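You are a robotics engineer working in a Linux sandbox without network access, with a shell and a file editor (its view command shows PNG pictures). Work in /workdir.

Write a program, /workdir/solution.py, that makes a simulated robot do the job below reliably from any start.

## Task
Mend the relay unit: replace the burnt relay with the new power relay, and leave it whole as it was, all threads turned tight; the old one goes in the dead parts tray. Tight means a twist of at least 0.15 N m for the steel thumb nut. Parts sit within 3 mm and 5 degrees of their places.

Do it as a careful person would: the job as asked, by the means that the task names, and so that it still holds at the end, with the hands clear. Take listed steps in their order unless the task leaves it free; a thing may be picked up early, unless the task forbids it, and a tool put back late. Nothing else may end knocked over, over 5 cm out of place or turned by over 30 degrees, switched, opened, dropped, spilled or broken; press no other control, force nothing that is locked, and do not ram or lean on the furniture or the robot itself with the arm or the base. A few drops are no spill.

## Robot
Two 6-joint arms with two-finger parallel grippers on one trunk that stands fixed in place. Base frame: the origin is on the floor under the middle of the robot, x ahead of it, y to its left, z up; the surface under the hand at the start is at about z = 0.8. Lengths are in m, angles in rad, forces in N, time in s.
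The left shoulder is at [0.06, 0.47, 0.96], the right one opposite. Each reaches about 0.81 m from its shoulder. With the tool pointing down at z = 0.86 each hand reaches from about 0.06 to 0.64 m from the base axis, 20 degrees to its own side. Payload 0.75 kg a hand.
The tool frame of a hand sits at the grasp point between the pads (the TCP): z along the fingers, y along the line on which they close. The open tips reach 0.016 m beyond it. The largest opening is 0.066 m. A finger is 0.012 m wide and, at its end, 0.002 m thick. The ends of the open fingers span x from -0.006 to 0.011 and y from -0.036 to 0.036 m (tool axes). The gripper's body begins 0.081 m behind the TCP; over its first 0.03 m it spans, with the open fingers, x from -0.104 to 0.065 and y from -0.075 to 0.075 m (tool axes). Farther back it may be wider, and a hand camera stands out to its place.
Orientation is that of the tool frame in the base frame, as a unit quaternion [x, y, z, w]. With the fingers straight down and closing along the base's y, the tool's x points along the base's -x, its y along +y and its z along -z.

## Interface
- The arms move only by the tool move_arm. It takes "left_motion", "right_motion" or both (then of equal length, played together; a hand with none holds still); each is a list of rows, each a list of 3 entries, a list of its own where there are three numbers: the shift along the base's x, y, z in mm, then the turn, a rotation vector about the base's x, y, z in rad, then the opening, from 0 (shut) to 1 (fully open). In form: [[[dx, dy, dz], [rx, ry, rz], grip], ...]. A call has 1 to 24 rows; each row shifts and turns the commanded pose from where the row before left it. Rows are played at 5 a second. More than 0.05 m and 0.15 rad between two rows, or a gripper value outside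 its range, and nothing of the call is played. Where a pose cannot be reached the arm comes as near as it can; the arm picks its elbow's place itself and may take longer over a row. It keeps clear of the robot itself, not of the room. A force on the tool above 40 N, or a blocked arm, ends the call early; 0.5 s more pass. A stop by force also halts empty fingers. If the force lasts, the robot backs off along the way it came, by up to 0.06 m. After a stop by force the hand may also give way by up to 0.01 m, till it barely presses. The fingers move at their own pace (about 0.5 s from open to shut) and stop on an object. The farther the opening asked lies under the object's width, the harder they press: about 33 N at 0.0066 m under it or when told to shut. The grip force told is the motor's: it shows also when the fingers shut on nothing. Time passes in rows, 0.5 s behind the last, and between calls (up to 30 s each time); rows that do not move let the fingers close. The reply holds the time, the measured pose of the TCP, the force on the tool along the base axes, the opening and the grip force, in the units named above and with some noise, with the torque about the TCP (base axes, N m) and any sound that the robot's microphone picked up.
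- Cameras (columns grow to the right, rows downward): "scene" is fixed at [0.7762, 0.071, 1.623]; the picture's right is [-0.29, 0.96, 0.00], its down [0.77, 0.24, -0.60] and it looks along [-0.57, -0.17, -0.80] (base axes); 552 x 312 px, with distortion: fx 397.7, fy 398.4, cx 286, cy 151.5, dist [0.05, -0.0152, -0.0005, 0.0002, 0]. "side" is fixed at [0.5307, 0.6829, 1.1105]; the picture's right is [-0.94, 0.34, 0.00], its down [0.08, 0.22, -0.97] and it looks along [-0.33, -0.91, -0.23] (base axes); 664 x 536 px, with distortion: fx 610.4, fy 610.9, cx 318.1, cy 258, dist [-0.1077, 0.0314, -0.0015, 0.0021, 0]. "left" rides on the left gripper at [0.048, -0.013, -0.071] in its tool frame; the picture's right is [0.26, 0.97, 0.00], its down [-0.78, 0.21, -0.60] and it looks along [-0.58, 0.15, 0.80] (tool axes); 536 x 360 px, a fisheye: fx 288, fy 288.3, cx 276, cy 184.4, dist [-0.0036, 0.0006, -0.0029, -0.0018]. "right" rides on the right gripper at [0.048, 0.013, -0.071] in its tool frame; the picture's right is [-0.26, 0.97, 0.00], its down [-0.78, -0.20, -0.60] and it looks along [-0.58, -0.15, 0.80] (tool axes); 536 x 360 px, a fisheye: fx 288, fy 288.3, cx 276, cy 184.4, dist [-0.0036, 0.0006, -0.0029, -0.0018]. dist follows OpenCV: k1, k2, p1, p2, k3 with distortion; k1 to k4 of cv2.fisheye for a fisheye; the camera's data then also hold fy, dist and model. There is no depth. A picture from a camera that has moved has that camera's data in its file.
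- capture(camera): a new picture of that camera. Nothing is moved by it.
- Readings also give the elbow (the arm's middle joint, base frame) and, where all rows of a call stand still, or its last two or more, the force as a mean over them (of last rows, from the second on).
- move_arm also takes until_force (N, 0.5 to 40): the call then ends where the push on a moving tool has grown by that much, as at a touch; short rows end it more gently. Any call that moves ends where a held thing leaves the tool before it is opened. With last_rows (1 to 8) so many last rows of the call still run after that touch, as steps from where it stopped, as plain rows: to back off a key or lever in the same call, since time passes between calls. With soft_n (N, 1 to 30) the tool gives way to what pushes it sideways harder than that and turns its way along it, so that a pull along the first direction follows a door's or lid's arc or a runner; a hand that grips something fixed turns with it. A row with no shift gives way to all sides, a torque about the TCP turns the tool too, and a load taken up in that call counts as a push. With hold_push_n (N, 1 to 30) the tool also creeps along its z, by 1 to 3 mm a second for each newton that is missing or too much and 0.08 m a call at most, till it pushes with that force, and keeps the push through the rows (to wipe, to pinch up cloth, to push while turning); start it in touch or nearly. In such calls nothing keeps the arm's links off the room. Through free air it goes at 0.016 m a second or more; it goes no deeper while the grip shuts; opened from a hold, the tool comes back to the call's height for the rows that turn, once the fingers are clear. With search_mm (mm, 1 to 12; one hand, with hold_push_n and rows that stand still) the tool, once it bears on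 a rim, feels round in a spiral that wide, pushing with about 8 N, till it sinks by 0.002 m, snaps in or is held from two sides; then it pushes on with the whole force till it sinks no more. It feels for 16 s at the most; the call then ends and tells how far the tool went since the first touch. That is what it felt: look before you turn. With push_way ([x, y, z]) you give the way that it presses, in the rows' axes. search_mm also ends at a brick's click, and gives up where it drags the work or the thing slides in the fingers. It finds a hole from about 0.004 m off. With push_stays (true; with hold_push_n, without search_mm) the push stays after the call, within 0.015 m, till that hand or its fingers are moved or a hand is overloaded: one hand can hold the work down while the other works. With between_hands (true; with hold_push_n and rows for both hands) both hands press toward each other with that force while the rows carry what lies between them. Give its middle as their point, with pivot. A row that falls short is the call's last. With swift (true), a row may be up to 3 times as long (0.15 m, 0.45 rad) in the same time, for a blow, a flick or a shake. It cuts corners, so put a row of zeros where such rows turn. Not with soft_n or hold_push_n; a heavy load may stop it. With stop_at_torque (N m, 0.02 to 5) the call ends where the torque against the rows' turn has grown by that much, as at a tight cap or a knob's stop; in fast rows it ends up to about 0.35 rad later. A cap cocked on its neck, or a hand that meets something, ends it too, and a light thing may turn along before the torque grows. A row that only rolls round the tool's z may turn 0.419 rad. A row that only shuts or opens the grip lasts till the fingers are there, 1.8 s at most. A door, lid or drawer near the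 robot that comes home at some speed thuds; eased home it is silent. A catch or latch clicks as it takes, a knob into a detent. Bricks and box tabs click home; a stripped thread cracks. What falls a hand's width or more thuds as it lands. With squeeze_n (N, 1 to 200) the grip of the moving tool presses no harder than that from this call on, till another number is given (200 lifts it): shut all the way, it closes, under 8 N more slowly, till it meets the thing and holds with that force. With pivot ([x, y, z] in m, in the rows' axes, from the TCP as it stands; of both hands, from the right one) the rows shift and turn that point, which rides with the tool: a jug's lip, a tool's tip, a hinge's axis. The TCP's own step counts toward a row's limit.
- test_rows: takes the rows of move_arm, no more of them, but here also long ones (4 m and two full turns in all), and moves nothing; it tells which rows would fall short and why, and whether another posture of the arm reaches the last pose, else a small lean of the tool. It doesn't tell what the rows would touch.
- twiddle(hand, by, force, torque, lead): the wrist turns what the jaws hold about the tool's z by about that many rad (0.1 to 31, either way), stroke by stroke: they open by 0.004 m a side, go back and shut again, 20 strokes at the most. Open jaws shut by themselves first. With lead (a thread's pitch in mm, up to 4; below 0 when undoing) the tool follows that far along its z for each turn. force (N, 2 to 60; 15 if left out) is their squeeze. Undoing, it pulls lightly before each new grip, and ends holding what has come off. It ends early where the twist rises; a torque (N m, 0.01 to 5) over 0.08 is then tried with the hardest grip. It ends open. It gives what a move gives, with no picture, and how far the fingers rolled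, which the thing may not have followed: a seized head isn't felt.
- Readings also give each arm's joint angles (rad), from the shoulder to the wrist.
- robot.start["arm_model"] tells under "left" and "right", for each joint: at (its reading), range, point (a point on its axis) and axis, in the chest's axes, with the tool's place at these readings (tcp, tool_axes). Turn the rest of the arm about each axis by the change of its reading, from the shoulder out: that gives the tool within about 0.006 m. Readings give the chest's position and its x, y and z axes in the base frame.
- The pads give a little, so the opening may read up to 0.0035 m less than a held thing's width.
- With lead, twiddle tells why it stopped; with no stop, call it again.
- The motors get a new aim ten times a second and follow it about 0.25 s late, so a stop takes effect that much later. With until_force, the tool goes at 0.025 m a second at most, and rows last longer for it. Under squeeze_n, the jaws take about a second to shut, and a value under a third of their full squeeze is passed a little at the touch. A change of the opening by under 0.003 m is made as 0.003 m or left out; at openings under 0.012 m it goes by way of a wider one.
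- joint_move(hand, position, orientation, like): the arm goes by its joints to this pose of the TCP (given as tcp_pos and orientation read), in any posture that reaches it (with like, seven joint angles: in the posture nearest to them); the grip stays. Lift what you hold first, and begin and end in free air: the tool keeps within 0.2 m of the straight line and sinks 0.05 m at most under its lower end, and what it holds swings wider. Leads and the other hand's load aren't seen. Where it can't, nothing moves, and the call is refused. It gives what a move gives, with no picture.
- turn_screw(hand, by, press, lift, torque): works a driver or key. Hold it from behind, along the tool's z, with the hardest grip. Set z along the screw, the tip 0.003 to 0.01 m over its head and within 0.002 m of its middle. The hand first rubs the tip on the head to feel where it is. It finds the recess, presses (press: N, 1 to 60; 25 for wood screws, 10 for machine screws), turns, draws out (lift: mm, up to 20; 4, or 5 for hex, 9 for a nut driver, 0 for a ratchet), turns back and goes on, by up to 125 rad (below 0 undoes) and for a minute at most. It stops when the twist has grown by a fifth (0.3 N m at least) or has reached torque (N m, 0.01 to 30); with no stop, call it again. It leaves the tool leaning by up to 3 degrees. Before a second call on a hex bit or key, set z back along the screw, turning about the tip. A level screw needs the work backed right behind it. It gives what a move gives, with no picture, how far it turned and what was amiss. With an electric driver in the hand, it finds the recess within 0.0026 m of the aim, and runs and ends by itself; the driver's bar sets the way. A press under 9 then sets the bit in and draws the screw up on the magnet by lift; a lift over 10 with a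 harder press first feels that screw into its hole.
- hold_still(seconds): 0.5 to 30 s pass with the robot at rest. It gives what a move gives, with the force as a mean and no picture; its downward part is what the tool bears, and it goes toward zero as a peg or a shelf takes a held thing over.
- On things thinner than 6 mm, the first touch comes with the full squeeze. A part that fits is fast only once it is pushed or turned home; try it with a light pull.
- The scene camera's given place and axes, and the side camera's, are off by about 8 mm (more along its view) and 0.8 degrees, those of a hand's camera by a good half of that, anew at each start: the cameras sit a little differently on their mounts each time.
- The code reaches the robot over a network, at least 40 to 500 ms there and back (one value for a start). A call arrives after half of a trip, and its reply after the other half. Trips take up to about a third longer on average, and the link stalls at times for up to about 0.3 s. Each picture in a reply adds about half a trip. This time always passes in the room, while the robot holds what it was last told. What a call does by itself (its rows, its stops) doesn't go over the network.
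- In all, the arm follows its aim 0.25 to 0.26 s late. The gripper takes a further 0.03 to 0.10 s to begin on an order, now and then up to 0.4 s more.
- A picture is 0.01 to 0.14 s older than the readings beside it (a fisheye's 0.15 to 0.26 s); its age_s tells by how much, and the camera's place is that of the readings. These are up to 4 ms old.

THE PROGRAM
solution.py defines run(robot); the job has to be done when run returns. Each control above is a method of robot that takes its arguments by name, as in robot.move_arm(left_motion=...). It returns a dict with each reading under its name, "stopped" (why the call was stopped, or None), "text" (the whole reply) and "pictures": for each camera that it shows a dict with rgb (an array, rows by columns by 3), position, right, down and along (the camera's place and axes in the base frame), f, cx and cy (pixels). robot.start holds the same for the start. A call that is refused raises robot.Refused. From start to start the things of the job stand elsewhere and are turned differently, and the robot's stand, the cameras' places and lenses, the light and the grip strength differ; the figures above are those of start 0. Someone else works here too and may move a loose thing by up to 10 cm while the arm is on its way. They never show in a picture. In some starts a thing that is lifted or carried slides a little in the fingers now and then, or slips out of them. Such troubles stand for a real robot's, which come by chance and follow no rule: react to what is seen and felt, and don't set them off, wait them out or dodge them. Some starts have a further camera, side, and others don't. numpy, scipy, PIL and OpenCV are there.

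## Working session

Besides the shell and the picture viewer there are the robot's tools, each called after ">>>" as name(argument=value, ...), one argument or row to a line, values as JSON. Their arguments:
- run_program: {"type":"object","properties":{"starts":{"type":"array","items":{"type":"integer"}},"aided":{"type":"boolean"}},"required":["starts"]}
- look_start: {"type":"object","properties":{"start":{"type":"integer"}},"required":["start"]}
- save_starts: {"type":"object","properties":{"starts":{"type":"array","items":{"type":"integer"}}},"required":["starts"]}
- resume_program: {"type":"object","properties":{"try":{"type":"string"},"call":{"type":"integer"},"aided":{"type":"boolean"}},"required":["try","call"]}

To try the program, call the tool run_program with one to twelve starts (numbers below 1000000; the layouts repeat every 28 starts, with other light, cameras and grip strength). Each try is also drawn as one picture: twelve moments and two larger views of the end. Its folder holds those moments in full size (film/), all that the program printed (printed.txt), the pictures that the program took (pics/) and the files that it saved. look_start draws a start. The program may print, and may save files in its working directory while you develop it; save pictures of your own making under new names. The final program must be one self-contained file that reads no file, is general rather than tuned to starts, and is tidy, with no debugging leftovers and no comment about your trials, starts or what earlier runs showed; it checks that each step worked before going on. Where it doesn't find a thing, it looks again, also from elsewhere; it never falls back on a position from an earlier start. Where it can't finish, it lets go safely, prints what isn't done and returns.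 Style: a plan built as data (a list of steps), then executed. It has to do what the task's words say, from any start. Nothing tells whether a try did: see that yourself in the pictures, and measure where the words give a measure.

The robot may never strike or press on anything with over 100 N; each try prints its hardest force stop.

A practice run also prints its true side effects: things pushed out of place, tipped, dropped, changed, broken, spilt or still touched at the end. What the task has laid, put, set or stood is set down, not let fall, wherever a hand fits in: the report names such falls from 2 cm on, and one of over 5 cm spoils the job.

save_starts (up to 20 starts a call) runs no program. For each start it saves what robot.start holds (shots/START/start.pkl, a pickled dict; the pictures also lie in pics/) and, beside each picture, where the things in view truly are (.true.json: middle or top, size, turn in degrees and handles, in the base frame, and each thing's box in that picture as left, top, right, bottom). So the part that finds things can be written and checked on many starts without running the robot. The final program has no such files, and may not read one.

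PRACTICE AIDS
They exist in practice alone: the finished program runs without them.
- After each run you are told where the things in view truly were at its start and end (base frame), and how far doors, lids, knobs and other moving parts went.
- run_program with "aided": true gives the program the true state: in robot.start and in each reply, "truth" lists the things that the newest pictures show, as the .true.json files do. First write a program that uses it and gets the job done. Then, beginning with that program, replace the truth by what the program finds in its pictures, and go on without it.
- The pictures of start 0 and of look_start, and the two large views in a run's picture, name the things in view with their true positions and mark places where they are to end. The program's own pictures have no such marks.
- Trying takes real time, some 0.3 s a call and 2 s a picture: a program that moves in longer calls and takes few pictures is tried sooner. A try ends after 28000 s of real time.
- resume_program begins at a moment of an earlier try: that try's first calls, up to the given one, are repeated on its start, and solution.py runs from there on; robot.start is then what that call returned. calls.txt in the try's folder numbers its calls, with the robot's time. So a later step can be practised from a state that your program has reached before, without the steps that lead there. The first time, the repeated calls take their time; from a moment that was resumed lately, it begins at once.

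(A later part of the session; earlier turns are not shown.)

View /workdir/v/a.png

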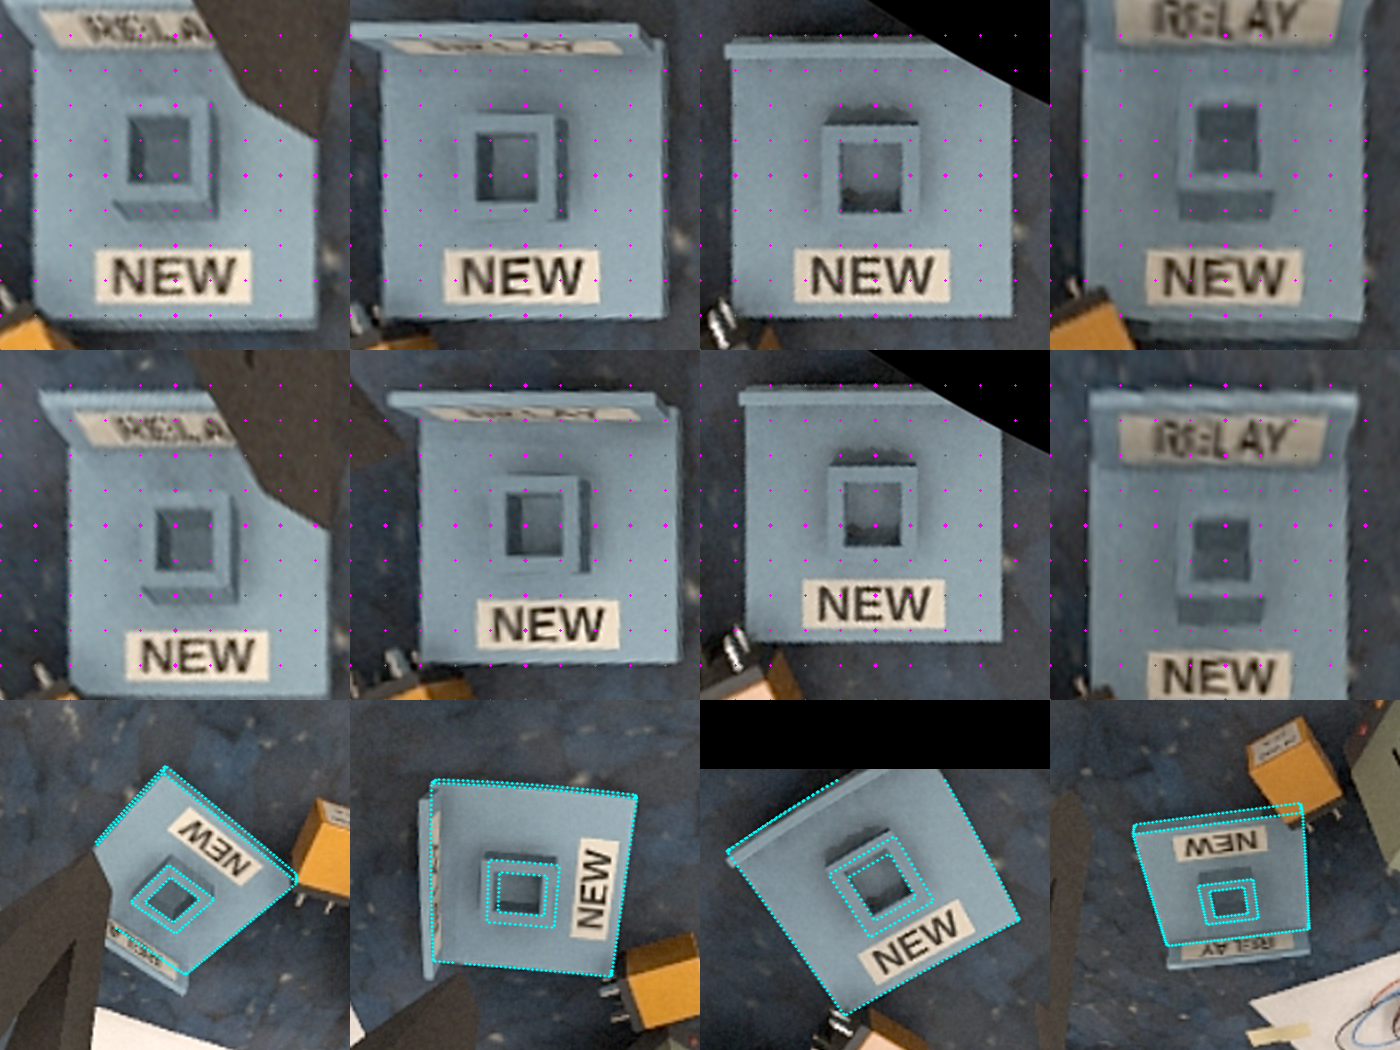

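```bash
cd /workdir; wc -l src/*; cat src/a_geom.py src/b_vision.py
```

```text
   91 src/a_geom.py
  472 src/b_vision.py
  145 src/b_vision2.py
  265 src/c_arm.py
   51 src/d_cal.py
  171 src/e_hand.py
  785 src/f_job.py
 1980 total
"""Mends the relay unit: nuts off, cover off, relays swapped, cover on, nuts tight."""
import cv2
import numpy as np
from scipy.ndimage import map_coordinates
from scipy.optimize import least_squares
from scipy.spatial.transform import Rotation

MM = 0.001
BENCH = 0.8
HANDS = ("right", "left")
UP = np.array([0.0, 0.0, 1.0])
DOWN = np.diag([-1.0, 1.0, -1.0])
inv = np.linalg.inv
norm = np.linalg.norm


class Trouble(Exception):
    """A step did not work."""


# ---------------------------------------------------------------- geometry

def rot(vector):
    return Rotation.from_rotvec(vector).as_matrix()


def rotvec(R):
    return Rotation.from_matrix(R).as_rotvec()


def spin(angle):
    return rot(UP * angle)


def pose(R=np.eye(3), p=(0, 0, 0)):
    T = np.eye(4)
    T[:3, :3], T[:3, 3] = R, p
    return T


def shift(x=0.0, y=0.0, z=0.0):
    return pose(p=(x, y, z))


def apply(T, points):
    return np.asarray(points, float) @ T[:3, :3].T + T[:3, 3]


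def unit(v):
    return v / (norm(v, axis=-1, keepdims=True) + 1e-12)


def swing_to(a, b):
    """The least turn that takes direction a to direction b."""
    axis = np.cross(a, b)
    return unit(axis) * np.arctan2(norm(axis), np.dot(a, b))


def wrap(angle, period=2 * np.pi):
    return (angle + period / 2) % period - period / 2


def heading(T):
    return np.arctan2(T[1, 0], T[0, 0])


def gap(A, B):
    """Shift and turn, in base axes, that lead from pose A to pose B."""
    return np.r_[B[:3, 3] - A[:3, 3], rotvec(B[:3, :3] @ A[:3, :3].T)]


def moved(T, step):
    return pose(rot(step[3:]) @ T[:3, :3], T[:3, 3] + step[:3])


def turned(T, turn):
    return pose(rot(turn) @ T[:3, :3], T[:3, 3])


def levelled(T):
    return pose(spin(heading(T)), T[:3, 3])


def squared(T, *ways):
    """Turns a pose the least so that one of its axes lies along each of these directions."""
    for way in ways:
        along = way @ T[:3, :3]
        nearest = np.abs(along).argmax()
        T = turned(T, swing_to(T[:3, nearest] * np.sign(along[nearest]), way))
    return T


# ---------------------------------------------------------------- pictures

def camera_pose(data):
    axes = np.array([data["right"], data["down"], data["along"]]).T
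    return pose(rot(rotvec(axes)), data["position"])


class Picture:
    """A picture with its lens; `pose` is the camera's place in the base frame."""

    def __init__(self, data):
        self.rgb = data["rgb"]
        self.size = np.array(self.rgb.shape[1::-1])
        self.focal = np.array([data["f"], data.get("fy", data["f"])])
        self.centre = np.array([data["cx"], data["cy"]])
        self.dist = np.array(data.get("dist", np.zeros(5)), float)
        self.fisheye = data.get("model") == "fisheye"
        self.smooth = cv2.GaussianBlur(self.rgb.astype(np.float32), (0, 0), 0.6)
        self.pose = camera_pose(data)
        self.hidden = np.zeros(self.rgb.shape[:2], bool)
        self.grey = np.zeros(3)

    def project(self, points):
        """Pixels of points given in the camera's frame."""
        k, xy, z = self.dist, points[..., :2], points[..., 2:]
        if self.fisheye:
            r = norm(xy, axis=-1, keepdims=True) + 1e-12
            t = np.minimum(np.arctan2(r, z), 1.45)
            s = t * t
            flat = xy / r * t * (1 + s * (k[0] + s * (k[1] + s * (k[2] + s * k[3]))))
        else:
            flat = np.clip(xy / np.maximum(z, 1e-3), -1.2, 1.2)
            s = (flat * flat).sum(-1, keepdims=True)
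            skew = 2 * (flat @ k[[3, 2]])[..., None]
            flat = flat * (1 + s * (k[0] + s * (k[1] + s * k[4])) + skew) + s * k[[3, 2]]
        return flat * self.focal + self.centre

    def pixels(self, points):
        """Pixels of points given in the base frame."""
        return self.project(apply(inv(self.pose), points))

    def rays(self, pixels):
        """Directions of pixels, in the camera's frame."""
        flat = ((np.reshape(pixels, (-1, 2)) - self.centre) / self.focal)[:, None]
        lens = cv2.fisheye if self.fisheye else cv2
        flat = lens.undistortPoints(flat, np.eye(3), self.dist)[:, 0]
        return unit(np.c_[flat, np.ones(len(flat))])

    def on_level(self, pixels, z):
        """Where these pixels meet the level plane at height z."""
        rays, eye = self.rays(pixels) @ self.pose[:3, :3].T, self.pose[:3, 3]
        return eye + rays * (z - eye[2]) / np.minimum(rays[:, 2:], -0.02)

    def inside(self, pixels, margin=4):
        ok = ((pixels > margin) & (pixels < self.size - 1 - margin)).all(-1)
        return ok & ~self.pick(self.hidden, pixels)

    def pick(self, image, pixels):
        index = np.clip(np.rint(pixels).astype(int), 0, self.size - 1)
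        return image[index[..., 1], index[..., 0]]

    def colours(self, pixels):
        where = [pixels[..., 1], pixels[..., 0]]
        return np.stack([map_coordinates(self.smooth[..., c], where, order=1, mode="nearest")
                         for c in range(3)], -1)

    def edges(self, pixels, normals, reach):
        """Offset and strength of the likeliest edge along each normal."""
        offsets = np.arange(-reach - 1, reach + 1.01, 0.5)
        lines = pixels[:, None] + normals[:, None] * offsets[:, None]
        across = (normals[:, ::-1] * [-1, 1])[:, None]
        profile = sum(self.colours(lines + across * a) for a in (-1, 0, 1)) / 3
        slope = norm(profile[:, 2:] - profile[:, :-2], axis=2)
        before, here, after, offsets = slope[:, :-2], slope[:, 1:-1], slope[:, 2:], offsets[2:-2]
        merit = np.sqrt(here) * np.exp(-0.5 * (offsets / (0.8 * reach)) ** 2)
        merit *= (here >= before) & (here >= after)
        best = np.arange(len(pixels)), merit.argmax(1)
        bend = np.minimum(before[best] - 2 * here[best] + after[best], -1e-6)
        fine = np.clip(0.25 * (before[best] - after[best]) / bend, -0.5, 0.5)
        return offsets[best[1]] + fine, here[best] * (merit[best] > 0)

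    def grain(self, blur):
        """Per pixel, the slope's direction as a complex number of twice its angle; near 1 on a clear edge."""
        slopes = [cv2.Sobel(np.log(self.smooth + 15), cv2.CV_32F, i, 1 - i) / 8 for i in (1, 0)]
        squares = ((slopes[0] + 1j * slopes[1]) ** 2).mean(2)
        squares *= self.inside(np.indices(self.size).T) / (np.abs(squares) + 0.04 ** 2)
        return cv2.GaussianBlur(np.dstack([squares.real, squares.imag]), (0, 0), blur) @ [1, 1j]

    def silhouette(self, points):
        """Mask of the convex body with these outline points (camera frame)."""
        mask = np.zeros(self.rgb.shape[:2], np.uint8)
        hull = cv2.convexHull(np.rint(self.project(points)).astype(np.int32))
        return cv2.fillConvexPoly(mask, hull, 1)

    def hide(self, points, margin):
        """Masks the convex body with these outline points (base frame)."""
        self.hidden |= grown(self.silhouette(apply(inv(self.pose), points)), margin)

    def balance(self, grey):
        """Takes the colour cast out, given the colours of something grey."""
        self.grey = np.log(np.median(grey, 0) + 3)

    def hues(self, blur):
        """Per pixel: red against blue, green against both, and brightness; all as logarithms."""
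        r, g, b = (np.log(cv2.GaussianBlur(self.smooth, (0, 0), blur) + 3) - self.grey).transpose(2, 0, 1)
        return r - b, g - (r + b) / 2, g

    def green(self):
        warm, green, _ = self.hues(1.0)
        return (green > 0.06) & (np.abs(warm) < 0.25) & ~self.hidden

    def orange(self):
        """Orange, or the yellow that glare makes of it."""
        warm, green, _ = self.hues(0.4)
        glare = (warm / 2 + green > 0.12) & (self.smooth[..., 0] > 0.88 * self.smooth[..., 0].max())
        return (glare | (warm > 0.42) & (warm / 2 - green > 0.16)) & ~self.hidden

    def brown(self):
        """The dark, mottled brown of a burnt case."""
        warm, green, light = self.hues(0.8)
        dark = (warm > -0.15) & (warm < 0.9) & (light < 0.6) & ~self.hidden
        reddish = dark & (warm > 0.1) & (warm / 2 - green > 0.035)
        return dark & (cv2.GaussianBlur(reddish * 1.0, (0, 0), 3) > 0.25)


def grown(mask, radius):
    disc = cv2.getStructuringElement(cv2.MORPH_ELLIPSE, (2 * radius + 1,) * 2)
    return cv2.dilate(mask.astype(np.uint8), disc) > 0


# ---------------------------------------------------------------- shapes

class Shape:
    """Edge points and convex solids of a thing, in its own frame; drawn in mm."""

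    def __init__(self, step=3.0):
        self.step = step
        self.points, self.ways, self.solids = np.zeros((0, 3)), np.zeros((0, 3)), []

    def add(self, points, ways):
        self.points = np.vstack([self.points, points * MM])
        self.ways = np.vstack([self.ways, unit(ways)])
        return self

    def line(self, a, b):
        a, way = np.array(a, float), np.subtract(b, a)
        trim = min(1 / norm(way), 0.25)
        shares = np.linspace(trim, 1 - trim, max(2, int(norm(way) / self.step)))[:, None]
        return self.add(a + shares * way, way + 0 * shares)

    def loop(self, corners):
        for i, corner in enumerate(corners):
            self.line(corners[i - 1], corner)
        return self

    def rect(self, x0, x1, y0, y1, z):
        return self.loop([(x0, y0, z), (x1, y0, z), (x1, y1, z), (x0, y1, z)])

    def ring(self, x, y, z, radius):
        count = max(12, int(2 * np.pi * radius / min(self.step, 2)))
        a = np.linspace(0, 2 * np.pi, count, endpoint=False)
        spokes = np.c_[np.cos(a), np.sin(a), 0 * a]
        return self.add([x, y, z] + radius * spokes, np.cross(UP, spokes))

    def block(self, x0, x1, y0, y1, z0, z1):
        limits = np.array([x1, y1, z1, -x0, -y0, -z0]) * MM
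        self.solids.append((np.vstack([np.eye(3), -np.eye(3)]), limits))
        return self

    def drum(self, x, y, z0, z1, radius):
        a = np.linspace(0, 2 * np.pi, 16, endpoint=False)
        spokes = np.c_[np.cos(a), np.sin(a), 0 * a]
        limits = np.r_[spokes[:, :2] @ [x, y] + radius, z1, -z0] * MM
        self.solids.append((np.vstack([spokes, UP, -UP]), limits))
        return self

    def box(self, x0, x1, y0, y1, z0, z1):
        for x in (x0, x1):
            for y in (y0, y1):
                self.line((x, y, z0), (x, y, z1))
        self.rect(x0, x1, y0, y1, z0).rect(x0, x1, y0, y1, z1)
        return self.block(x0, x1, y0, y1, z0, z1)

    def room(self, points):
        """At least how far each point is from the solids."""
        return np.min([(points @ normals.T - limits).max(1) for normals, limits in self.solids], 0)

    def resting(self, R, point):
        """The pose with this turn at which the shape's middle is over a point and its lowest edge level with it."""
        points = self.points @ R.T
        return pose(R, point - np.r_[(points.min(0) + points.max(0))[:2] / 2, points[:, 2].min()])

    def seen_from(self, eye):
        seen = np.ones(len(self.points), bool)
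        for normals, limits in self.solids:
            room = limits - 0.4 * MM - self.points @ normals.T
            pace = (eye - self.points) @ normals.T
            share = room / np.where(np.abs(pace) < 1e-12, 1e-12, pace)
            enter, leave = np.where(pace < 0, share, 0), np.where(pace >= 0, share, 1)
            seen &= np.maximum(enter.max(1), 0) >= np.minimum(leave.min(1), 1)
        return seen


def outline(picture, shape, T):
    """Visible edge points of a shape at pose T (camera frame): index, pixel, normal."""
    points = apply(T, shape.points)
    pixels = picture.project(points)
    along = picture.project(points + shape.ways @ T[:3, :3].T * 1e-4) - pixels
    seen = np.flatnonzero(shape.seen_from(inv(T)[:3, 3]) & picture.inside(pixels))
    return seen, pixels[seen], unit(along[seen, ::-1] * [1, -1])


class Fit:
    """A shape's pose fitted to the edges in one or more pictures.

    `views` pairs each picture with its camera's pose in the frame of `guess`;
    `spread` tells how far the guess may be off: shifts, then turns, in the shape's axes.
    """

    def __init__(self, shape, views, guess, spread, reaches=(8, 5, 3, 2, 2)):
        self.pose, self.score, self.count = guess, 0.0, 0
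        middle = shift(*shape.points.mean(0))
        prior = 0.25 / np.square(spread)
        for reach in reaches:
            marks = []
            for picture, camera in views:
                seen, pixels, normals = outline(picture, shape, inv(camera) @ self.pose)
                offsets, strength = picture.edges(pixels, normals, reach)
                marks.append((picture, inv(camera), shape.points[seen], normals,
                              pixels + normals * offsets[:, None], np.clip(strength / 8 - 0.4, 0, 1)))
            trust = np.concatenate([mark[5] for mark in marks])
            if len(trust) < 8:
                return
            for turn in range(4):
                misses, J = map(np.concatenate, zip(*[self.misses(middle, *m[:5]) for m in marks]))
                weights = trust / (1 + (misses / max(0.45 * reach * 0.7 ** turn, 0.5)) ** 2) ** 2
                off = gap(np.eye(4), inv(guess @ middle) @ self.pose @ middle)
                self.information = J.T @ (J * weights[:, None]) + np.diag(prior)
                step = -np.linalg.solve(self.information, J.T @ (weights * misses) + prior * off)
                self.pose = self.pose @ middle @ moved(np.eye(4), step) @ inv(middle)
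        self.good = (np.abs(misses) < 1) & (trust > 0.3)
        self.score, self.count = self.good.mean(), self.good.sum()

    def misses(self, middle, picture, to_camera, points, normals, marks):
        T = to_camera @ self.pose
        seen = apply(T, points)
        pixels = picture.project(seen)
        slopes = np.stack([((picture.project(seen + axis * 1e-5) - pixels) * normals).sum(1) / 1e-5
                           for axis in T[:3, :3].T], 1)
        J = np.c_[slopes, np.cross(points - middle[:3, 3], slopes)]
        return ((pixels - marks) * normals).sum(1), J


def best_fit(shape, views, guesses, spread, reaches=(8, 5, 3, 2, 2)):
    return max((Fit(shape, views, guess, spread, reaches) for guess in guesses), key=lambda fit: fit.score)


def finger_edges(width):
    """The sharp edges of both fingers that the hand's camera sees, in the tool frame."""
    shape = Shape(2.0)
    for side in (-1, 1):
        y, flip = side * width / MM / 2, np.array([1, side, 1])
        near, far = np.array([9.13, y, 16.1]), np.array([-1.37, y, 15.9])
        shape.line(near, far)
        shape.line(near, near + 27 * flip * [0.174, 0.513, -1])
        shape.line(far, far + 37 * flip * [-0.353, 0.096, -1])
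    return shape


def finger_mask(picture, mount, width, margin):
    """The pixels that the fingers cover."""
    sections = np.array([[(9.3, 0, 16.2), (9.3, 2, 16.2), (-1.5, 2, 16), (-1.5, 0, 16)],
                         [(16.5, 3.9, -25), (16.5, 22, -25), (-16, 22, -25), (-16, 3.9, -25)],
                         [(25, 10, -66), (25, 45, -66), (-31, 45, -66), (-31, 7.8, -66)]])
    shares, mask = np.linspace(0, 1, 6)[:, None, None, None], 0
    for side in (-1, 1):
        finger = (sections * MM + [0, width / 2, 0]) * [1, side, 1]
        for corners in (finger[:2].reshape(-1, 3), finger[1:].reshape(-1, 3)):
            hull = (corners[:, None] * shares + corners * (1 - shares)).reshape(-1, 3)
            mask = mask | picture.silhouette(apply(inv(mount), hull))
    return grown(mask, margin)


def find_mount(shots, mount):
    """Where the camera sits on its hand, from the fingers in its pictures."""
    shapes = [finger_edges(shot.width) for shot in shots]
    for span, step, blur in ((18, 2.0, 3.0), (3, 0.75, 1.2)):
        ticks = np.arange(-span, span + 0.01, step) * MM
        tries = np.stack(np.meshgrid(ticks, ticks, ticks), -1).reshape(-1, 3)
        merit = 0
        for shot, shape in zip(shots, shapes):
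            grey = np.log(cv2.GaussianBlur(shot.smooth.mean(2), (0, 0), blur) + 15)
            slopes = np.dstack([cv2.Sobel(grey, cv2.CV_32F, 1, 0), cv2.Sobel(grey, cv2.CV_32F, 0, 1)])
            seen, _, normals = outline(shot, shape, inv(mount))
            points = apply(inv(mount), shape.points[seen[::2]]) - (tries @ mount[:3, :3])[:, None]
            across = (shot.pick(slopes, shot.project(points)) * normals[::2]).sum(-1)
            merit = merit + np.minimum(np.abs(across) * blur, 1.5).sum(1)
        mount = shift(*tries[merit.argmax()]) @ mount
    views = [(shot, mount) for shot in shots]
    fit = Fit(shapes[0], views, np.eye(4), [0.003] * 3 + [0.003] * 3, (4, 3, 2, 2))
    return inv(fit.pose) @ mount, fit.score


STUDS = [(-70, 12), (70, 12)]
COMPASS = [(0, 0, 0), (1, 0, 0), (-1, 0, 0), (0, 1, 0), (0, -1, 0)]


def cover_shape(rises=(None, None)):
    """The cover on its base, and on each stud a nut that is undone by this rise, or None."""
    shape = Shape().box(-90, 90, -60, 60, 24, 85).rect(-22, 22, -50, -38, 85.2)
    shape.rect(-23, 23, -6.2, 6.2, 104.8).rect(-23.5, 23.5, -6.2, 6.2, 85.1)
    shape.block(-23, 23, -6, 6, 85, 104.6).block(-90, 90, -60, 60, 0, 25)
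    for (x, y), rise in zip(STUDS, rises):
        if rise is None:
            shape.ring(x, y, 85.1, 4).drum(x, y, 85, 97, 3)
        else:
            top = 99.9 + rise / MM
            shape.ring(x, y, top, 11.6).ring(x, y, top, 3.3).drum(x, y, 85, top, 11.6)
    return shape


def nut_shape():
    shape = Shape(1.5).drum(0, 0, 5, 15, 11.6).drum(0, 0, 0, 5, 7.1)
    for z, radius in ((15, 11.6), (15, 3.4), (4.8, 11.8), (4.8, 7.1), (0, 7.2), (0, 3.3)):
        shape.ring(0, 0, z, radius)
    return shape


def tray_shape():
    shape = Shape().rect(-65, 65, -50, 50, 24).rect(-61.3, 61.3, -46, 46, 24).rect(-61.3, 61.3, -46, 46, 4.8)
    for side in (-1, 1):
        shape.block(*sorted((side * 61.3, side * 65)), -50, 50, 0, 24)
        shape.block(-65, 65, *sorted((side * 46, side * 50)), 0, 24)
    return shape


def blobs(mask, least):
    """The pixels of each patch of a mask, largest first."""
    count, labels, stats, _ = cv2.connectedComponentsWithStats(mask.astype(np.uint8))
    order = [i for i in np.argsort(-stats[:, 4]) if i and stats[i, 4] >= least]
    return [np.argwhere(labels == i)[:, ::-1].astype(float) for i in order]


def spot_flat(picture, shape, level, near, span):
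    """Poses around a rough one at which the shape's edges at this level suit the picture."""
    step = 0.002
    flat = np.flatnonzero((np.abs(shape.points[:, 2] - level) < MM) & (np.abs(shape.ways[:, 2]) < 0.1))
    flat = flat[::len(flat) // 80 + 1]
    rim, reach = int(norm(shape.points[flat, :2], axis=1).max() / step) + 2, int(span / step)
    ticks = np.arange(-reach - rim, reach + rim + 1) * step
    ground = np.stack(np.meshgrid(ticks, ticks, level, indexing="ij"), -1)[:, :, 0] + near[:3, 3]
    pixels = picture.pixels(ground)
    grey = cv2.GaussianBlur(np.log(picture.colours(pixels).mean(2) + 15), (0, 0), 1.0)
    slopes = np.dstack(np.gradient(grey)) * picture.inside(pixels, 8)[..., None]
    slopes /= norm(slopes, axis=2, keepdims=True) + 0.04
    found, side = [], 2 * reach + 1
    for turn in np.radians(np.arange(-90, 90, 4)):
        R, merit = spin(heading(near) + turn), 0
        for point, way in zip(shape.points[flat] @ R.T, shape.ways[flat] @ R.T):
            i, j = np.rint(point[:2] / step).astype(int) + rim
            window = slopes[i:i + side, j:j + side]
            merit = merit + np.abs(window @ [way[1], -way[0]]) - np.abs(window @ way[:2])
        for _ in range(3):
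            i, j = np.unravel_index(merit.argmax(), merit.shape)
            found.append((merit[i, j], pose(R, ground[i + rim, j + rim] - UP * level)))
            merit[max(i - 5, 0):i + 6, max(j - 5, 0):j + 6] = -np.inf
    return [T for _, T in sorted(found, key=lambda item: -item[0])[:6]]


def spot_tumbled(shots, shape, turns, ground, step):
    """The poses, of these turns on these points of ground, at which the shape's edges best suit the pictures."""
    poses, middle = [shape.resting(R, np.zeros(3)) for R in turns], ground.mean(0)
    merits = np.zeros((len(poses), len(ground)))
    for shot in shots:
        eye = shot.pose[:3, 3] - middle
        grain = shot.grain(0.4 * step * shot.focal[0] / norm(eye))
        for merit, T in zip(merits, poses):
            seen = np.flatnonzero(shape.seen_from(apply(inv(T), eye)))
            seen = seen[np.linspace(0, len(seen) - 1, 30).astype(int)]
            points, ways = apply(T, shape.points[seen]), shape.ways[seen] @ T[:3, :3].T
            along = unit(shot.pixels(points + middle + ways * MM) - shot.pixels(points + middle)) @ [1, 1j]
            merit -= (shot.pick(grain, shot.pixels(points + ground[:, None])) / along ** 2).real.mean(1)
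    return [shift(*ground[merits[i].argmax()]) @ poses[i] for i in np.argsort(-merits.max(1))[:10]]


def grid(point, span, step):
    """A level square of points around this one."""
    ticks = np.arange(-span, span + step / 2, step)
    return point + np.stack(np.meshgrid(ticks, ticks, 0), -1).reshape(-1, 3)


def spot_cover(picture, shape, lift=0.0):
    """The cover's pose from the green in a picture, wherever it is; None if it does not show."""
    green = cv2.morphologyEx(picture.green().astype(np.uint8), cv2.MORPH_OPEN, np.ones((3, 3)))
    hull, guesses = Shape(10).box(-90, 90, -60, 60, 24, 85).points, []
    merit = np.where(picture.hidden, 0, green * 2.0 - 1)
    for blob in blobs(green, 150)[:2]:
        x, y, _ = np.median(picture.on_level(blob, BENCH + lift + 0.07), 0)
        for turn in np.radians(np.arange(0, 180, 10)):
            def overlap(place):
                T = inv(picture.pose) @ pose(spin(turn), place)
                return (merit * picture.silhouette(apply(T, hull))).sum()
            place = np.array([x, y, BENCH + lift])
            for stride in (0.024, 0.012, 0.006, 0.003):
                place = max((place + stride * np.array(way) for way in COMPASS), key=overlap)
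            guesses.append((overlap(place), turn, place))
    guesses = [pose(spin(turn + flip), place) for flip in (0, np.pi)
               for _, turn, place in sorted(guesses, key=lambda guess: -guess[0])[:3]]
    spread = [0.01, 0.01, 0.003, 0.01, 0.01, 0.1]
    return best_fit(shape, [(picture, picture.pose)], guesses, spread, (5, 3, 2, 2)) if guesses else None


def align_cover(picture, T):
    """Shifts a rough pose of the cover (camera frame) onto the green in the picture."""
    green = np.where(picture.hidden, 0, picture.green() * 2 - 1).astype(np.float32)[::2, ::2]
    hull, best = Shape(10).box(-90, 90, -60, 60, 24, 85).points, (-np.inf,)
    for scale in (0.92, 0.96, 1, 1.04, 1.08):
        for turn in (-0.14, -0.07, 0, 0.07, 0.14):
            guess = pose(T[:3, :3] @ spin(turn), T[:3, 3] * scale)
            mask = np.zeros(np.add(green.shape, 80), np.uint8)
            corners = np.rint(picture.project(apply(guess, hull)) / 2 + 40).astype(np.int32)
            cv2.fillConvexPoly(mask, cv2.convexHull(corners), 1)
            match = cv2.matchTemplate(mask.astype(np.float32), green, cv2.TM_CCORR)
            _, merit, _, place = cv2.minMaxLoc(match)
            if merit > best[0]:
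                best = merit, guess, 80 - 2 * np.array(place)
    _, guess, pixels = best
    middle = apply(guess, [0, 0, 0.085])
    ray = picture.rays(picture.project(middle) + pixels)[0]
    return pose(rot(np.cross(unit(middle), ray))) @ guess


SOCKETS = [(-48, -28), (0, -28), (48, -28)]


def add_relay(shape, x=0, y=0, z=0, label=True):
    """A relay whose pins end at this place."""
    shape.rect(x - 13.7, x + 13.7, y - 11.8, y + 11.8, z + 45)
    for dx in (-13.8, 13.8):
        for dy in (-11.8, 11.8):
            shape.line((x + dx, y + dy, z + 10), (x + dx, y + dy, z + 44))
    if label:
        shape.rect(x - 11, x + 11, y - 9, y + 9, z + 45.1)
    return shape.block(x - 13.8, x + 13.8, y - 11.8, y + 11.8, z + 9, z + 45)


def relay_shape(label=True):
    shape = add_relay(Shape(1.5), label=label).rect(-14, 14, -12, 12, 9.2).rect(-13.9, 13.9, -11.9, 11.9, 14.2)
    for x in (-7, 7):
        for y in (-8.5, -3.5, 3.5, 8.5):
            shape.line((x, y, 0), (x, y, 9))
    return shape


def open_shape(contents):
    """The unit without its cover; each socket is empty or holds a good or a burnt relay."""
    shape = Shape().rect(-85.1, 85.1, -55.1, 55.1, 29.2).block(-90, 90, -60, 60, 0, 24)
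    shape.rect(-41, 13, 23, 45, 70.6).block(-41, 13, 23, 45, 29, 70.6).block(-30, 2, 15, 53, 35, 63)
    for x in (26, 45):
        shape.ring(x, 34, 57.1, 5.4).drum(x, 34, 29, 57, 7.5)
    for x, y in STUDS:
        shape.drum(x, y, 29, 97, 4)
    for (x, y), content in zip(SOCKETS, contents):
        shape.box(x - 15, x + 15, y - 15, y + 15, 29.2, 41)
        if content != "empty":
            add_relay(shape, x, y, 32, content == "good")
        else:
            for dx in (-7, 7):
                for dy in (-6, 6):
                    shape.rect(x + dx - 1, x + dx + 1, y + dy - 3, y + dy + 3, 41.1)
    return shape
```

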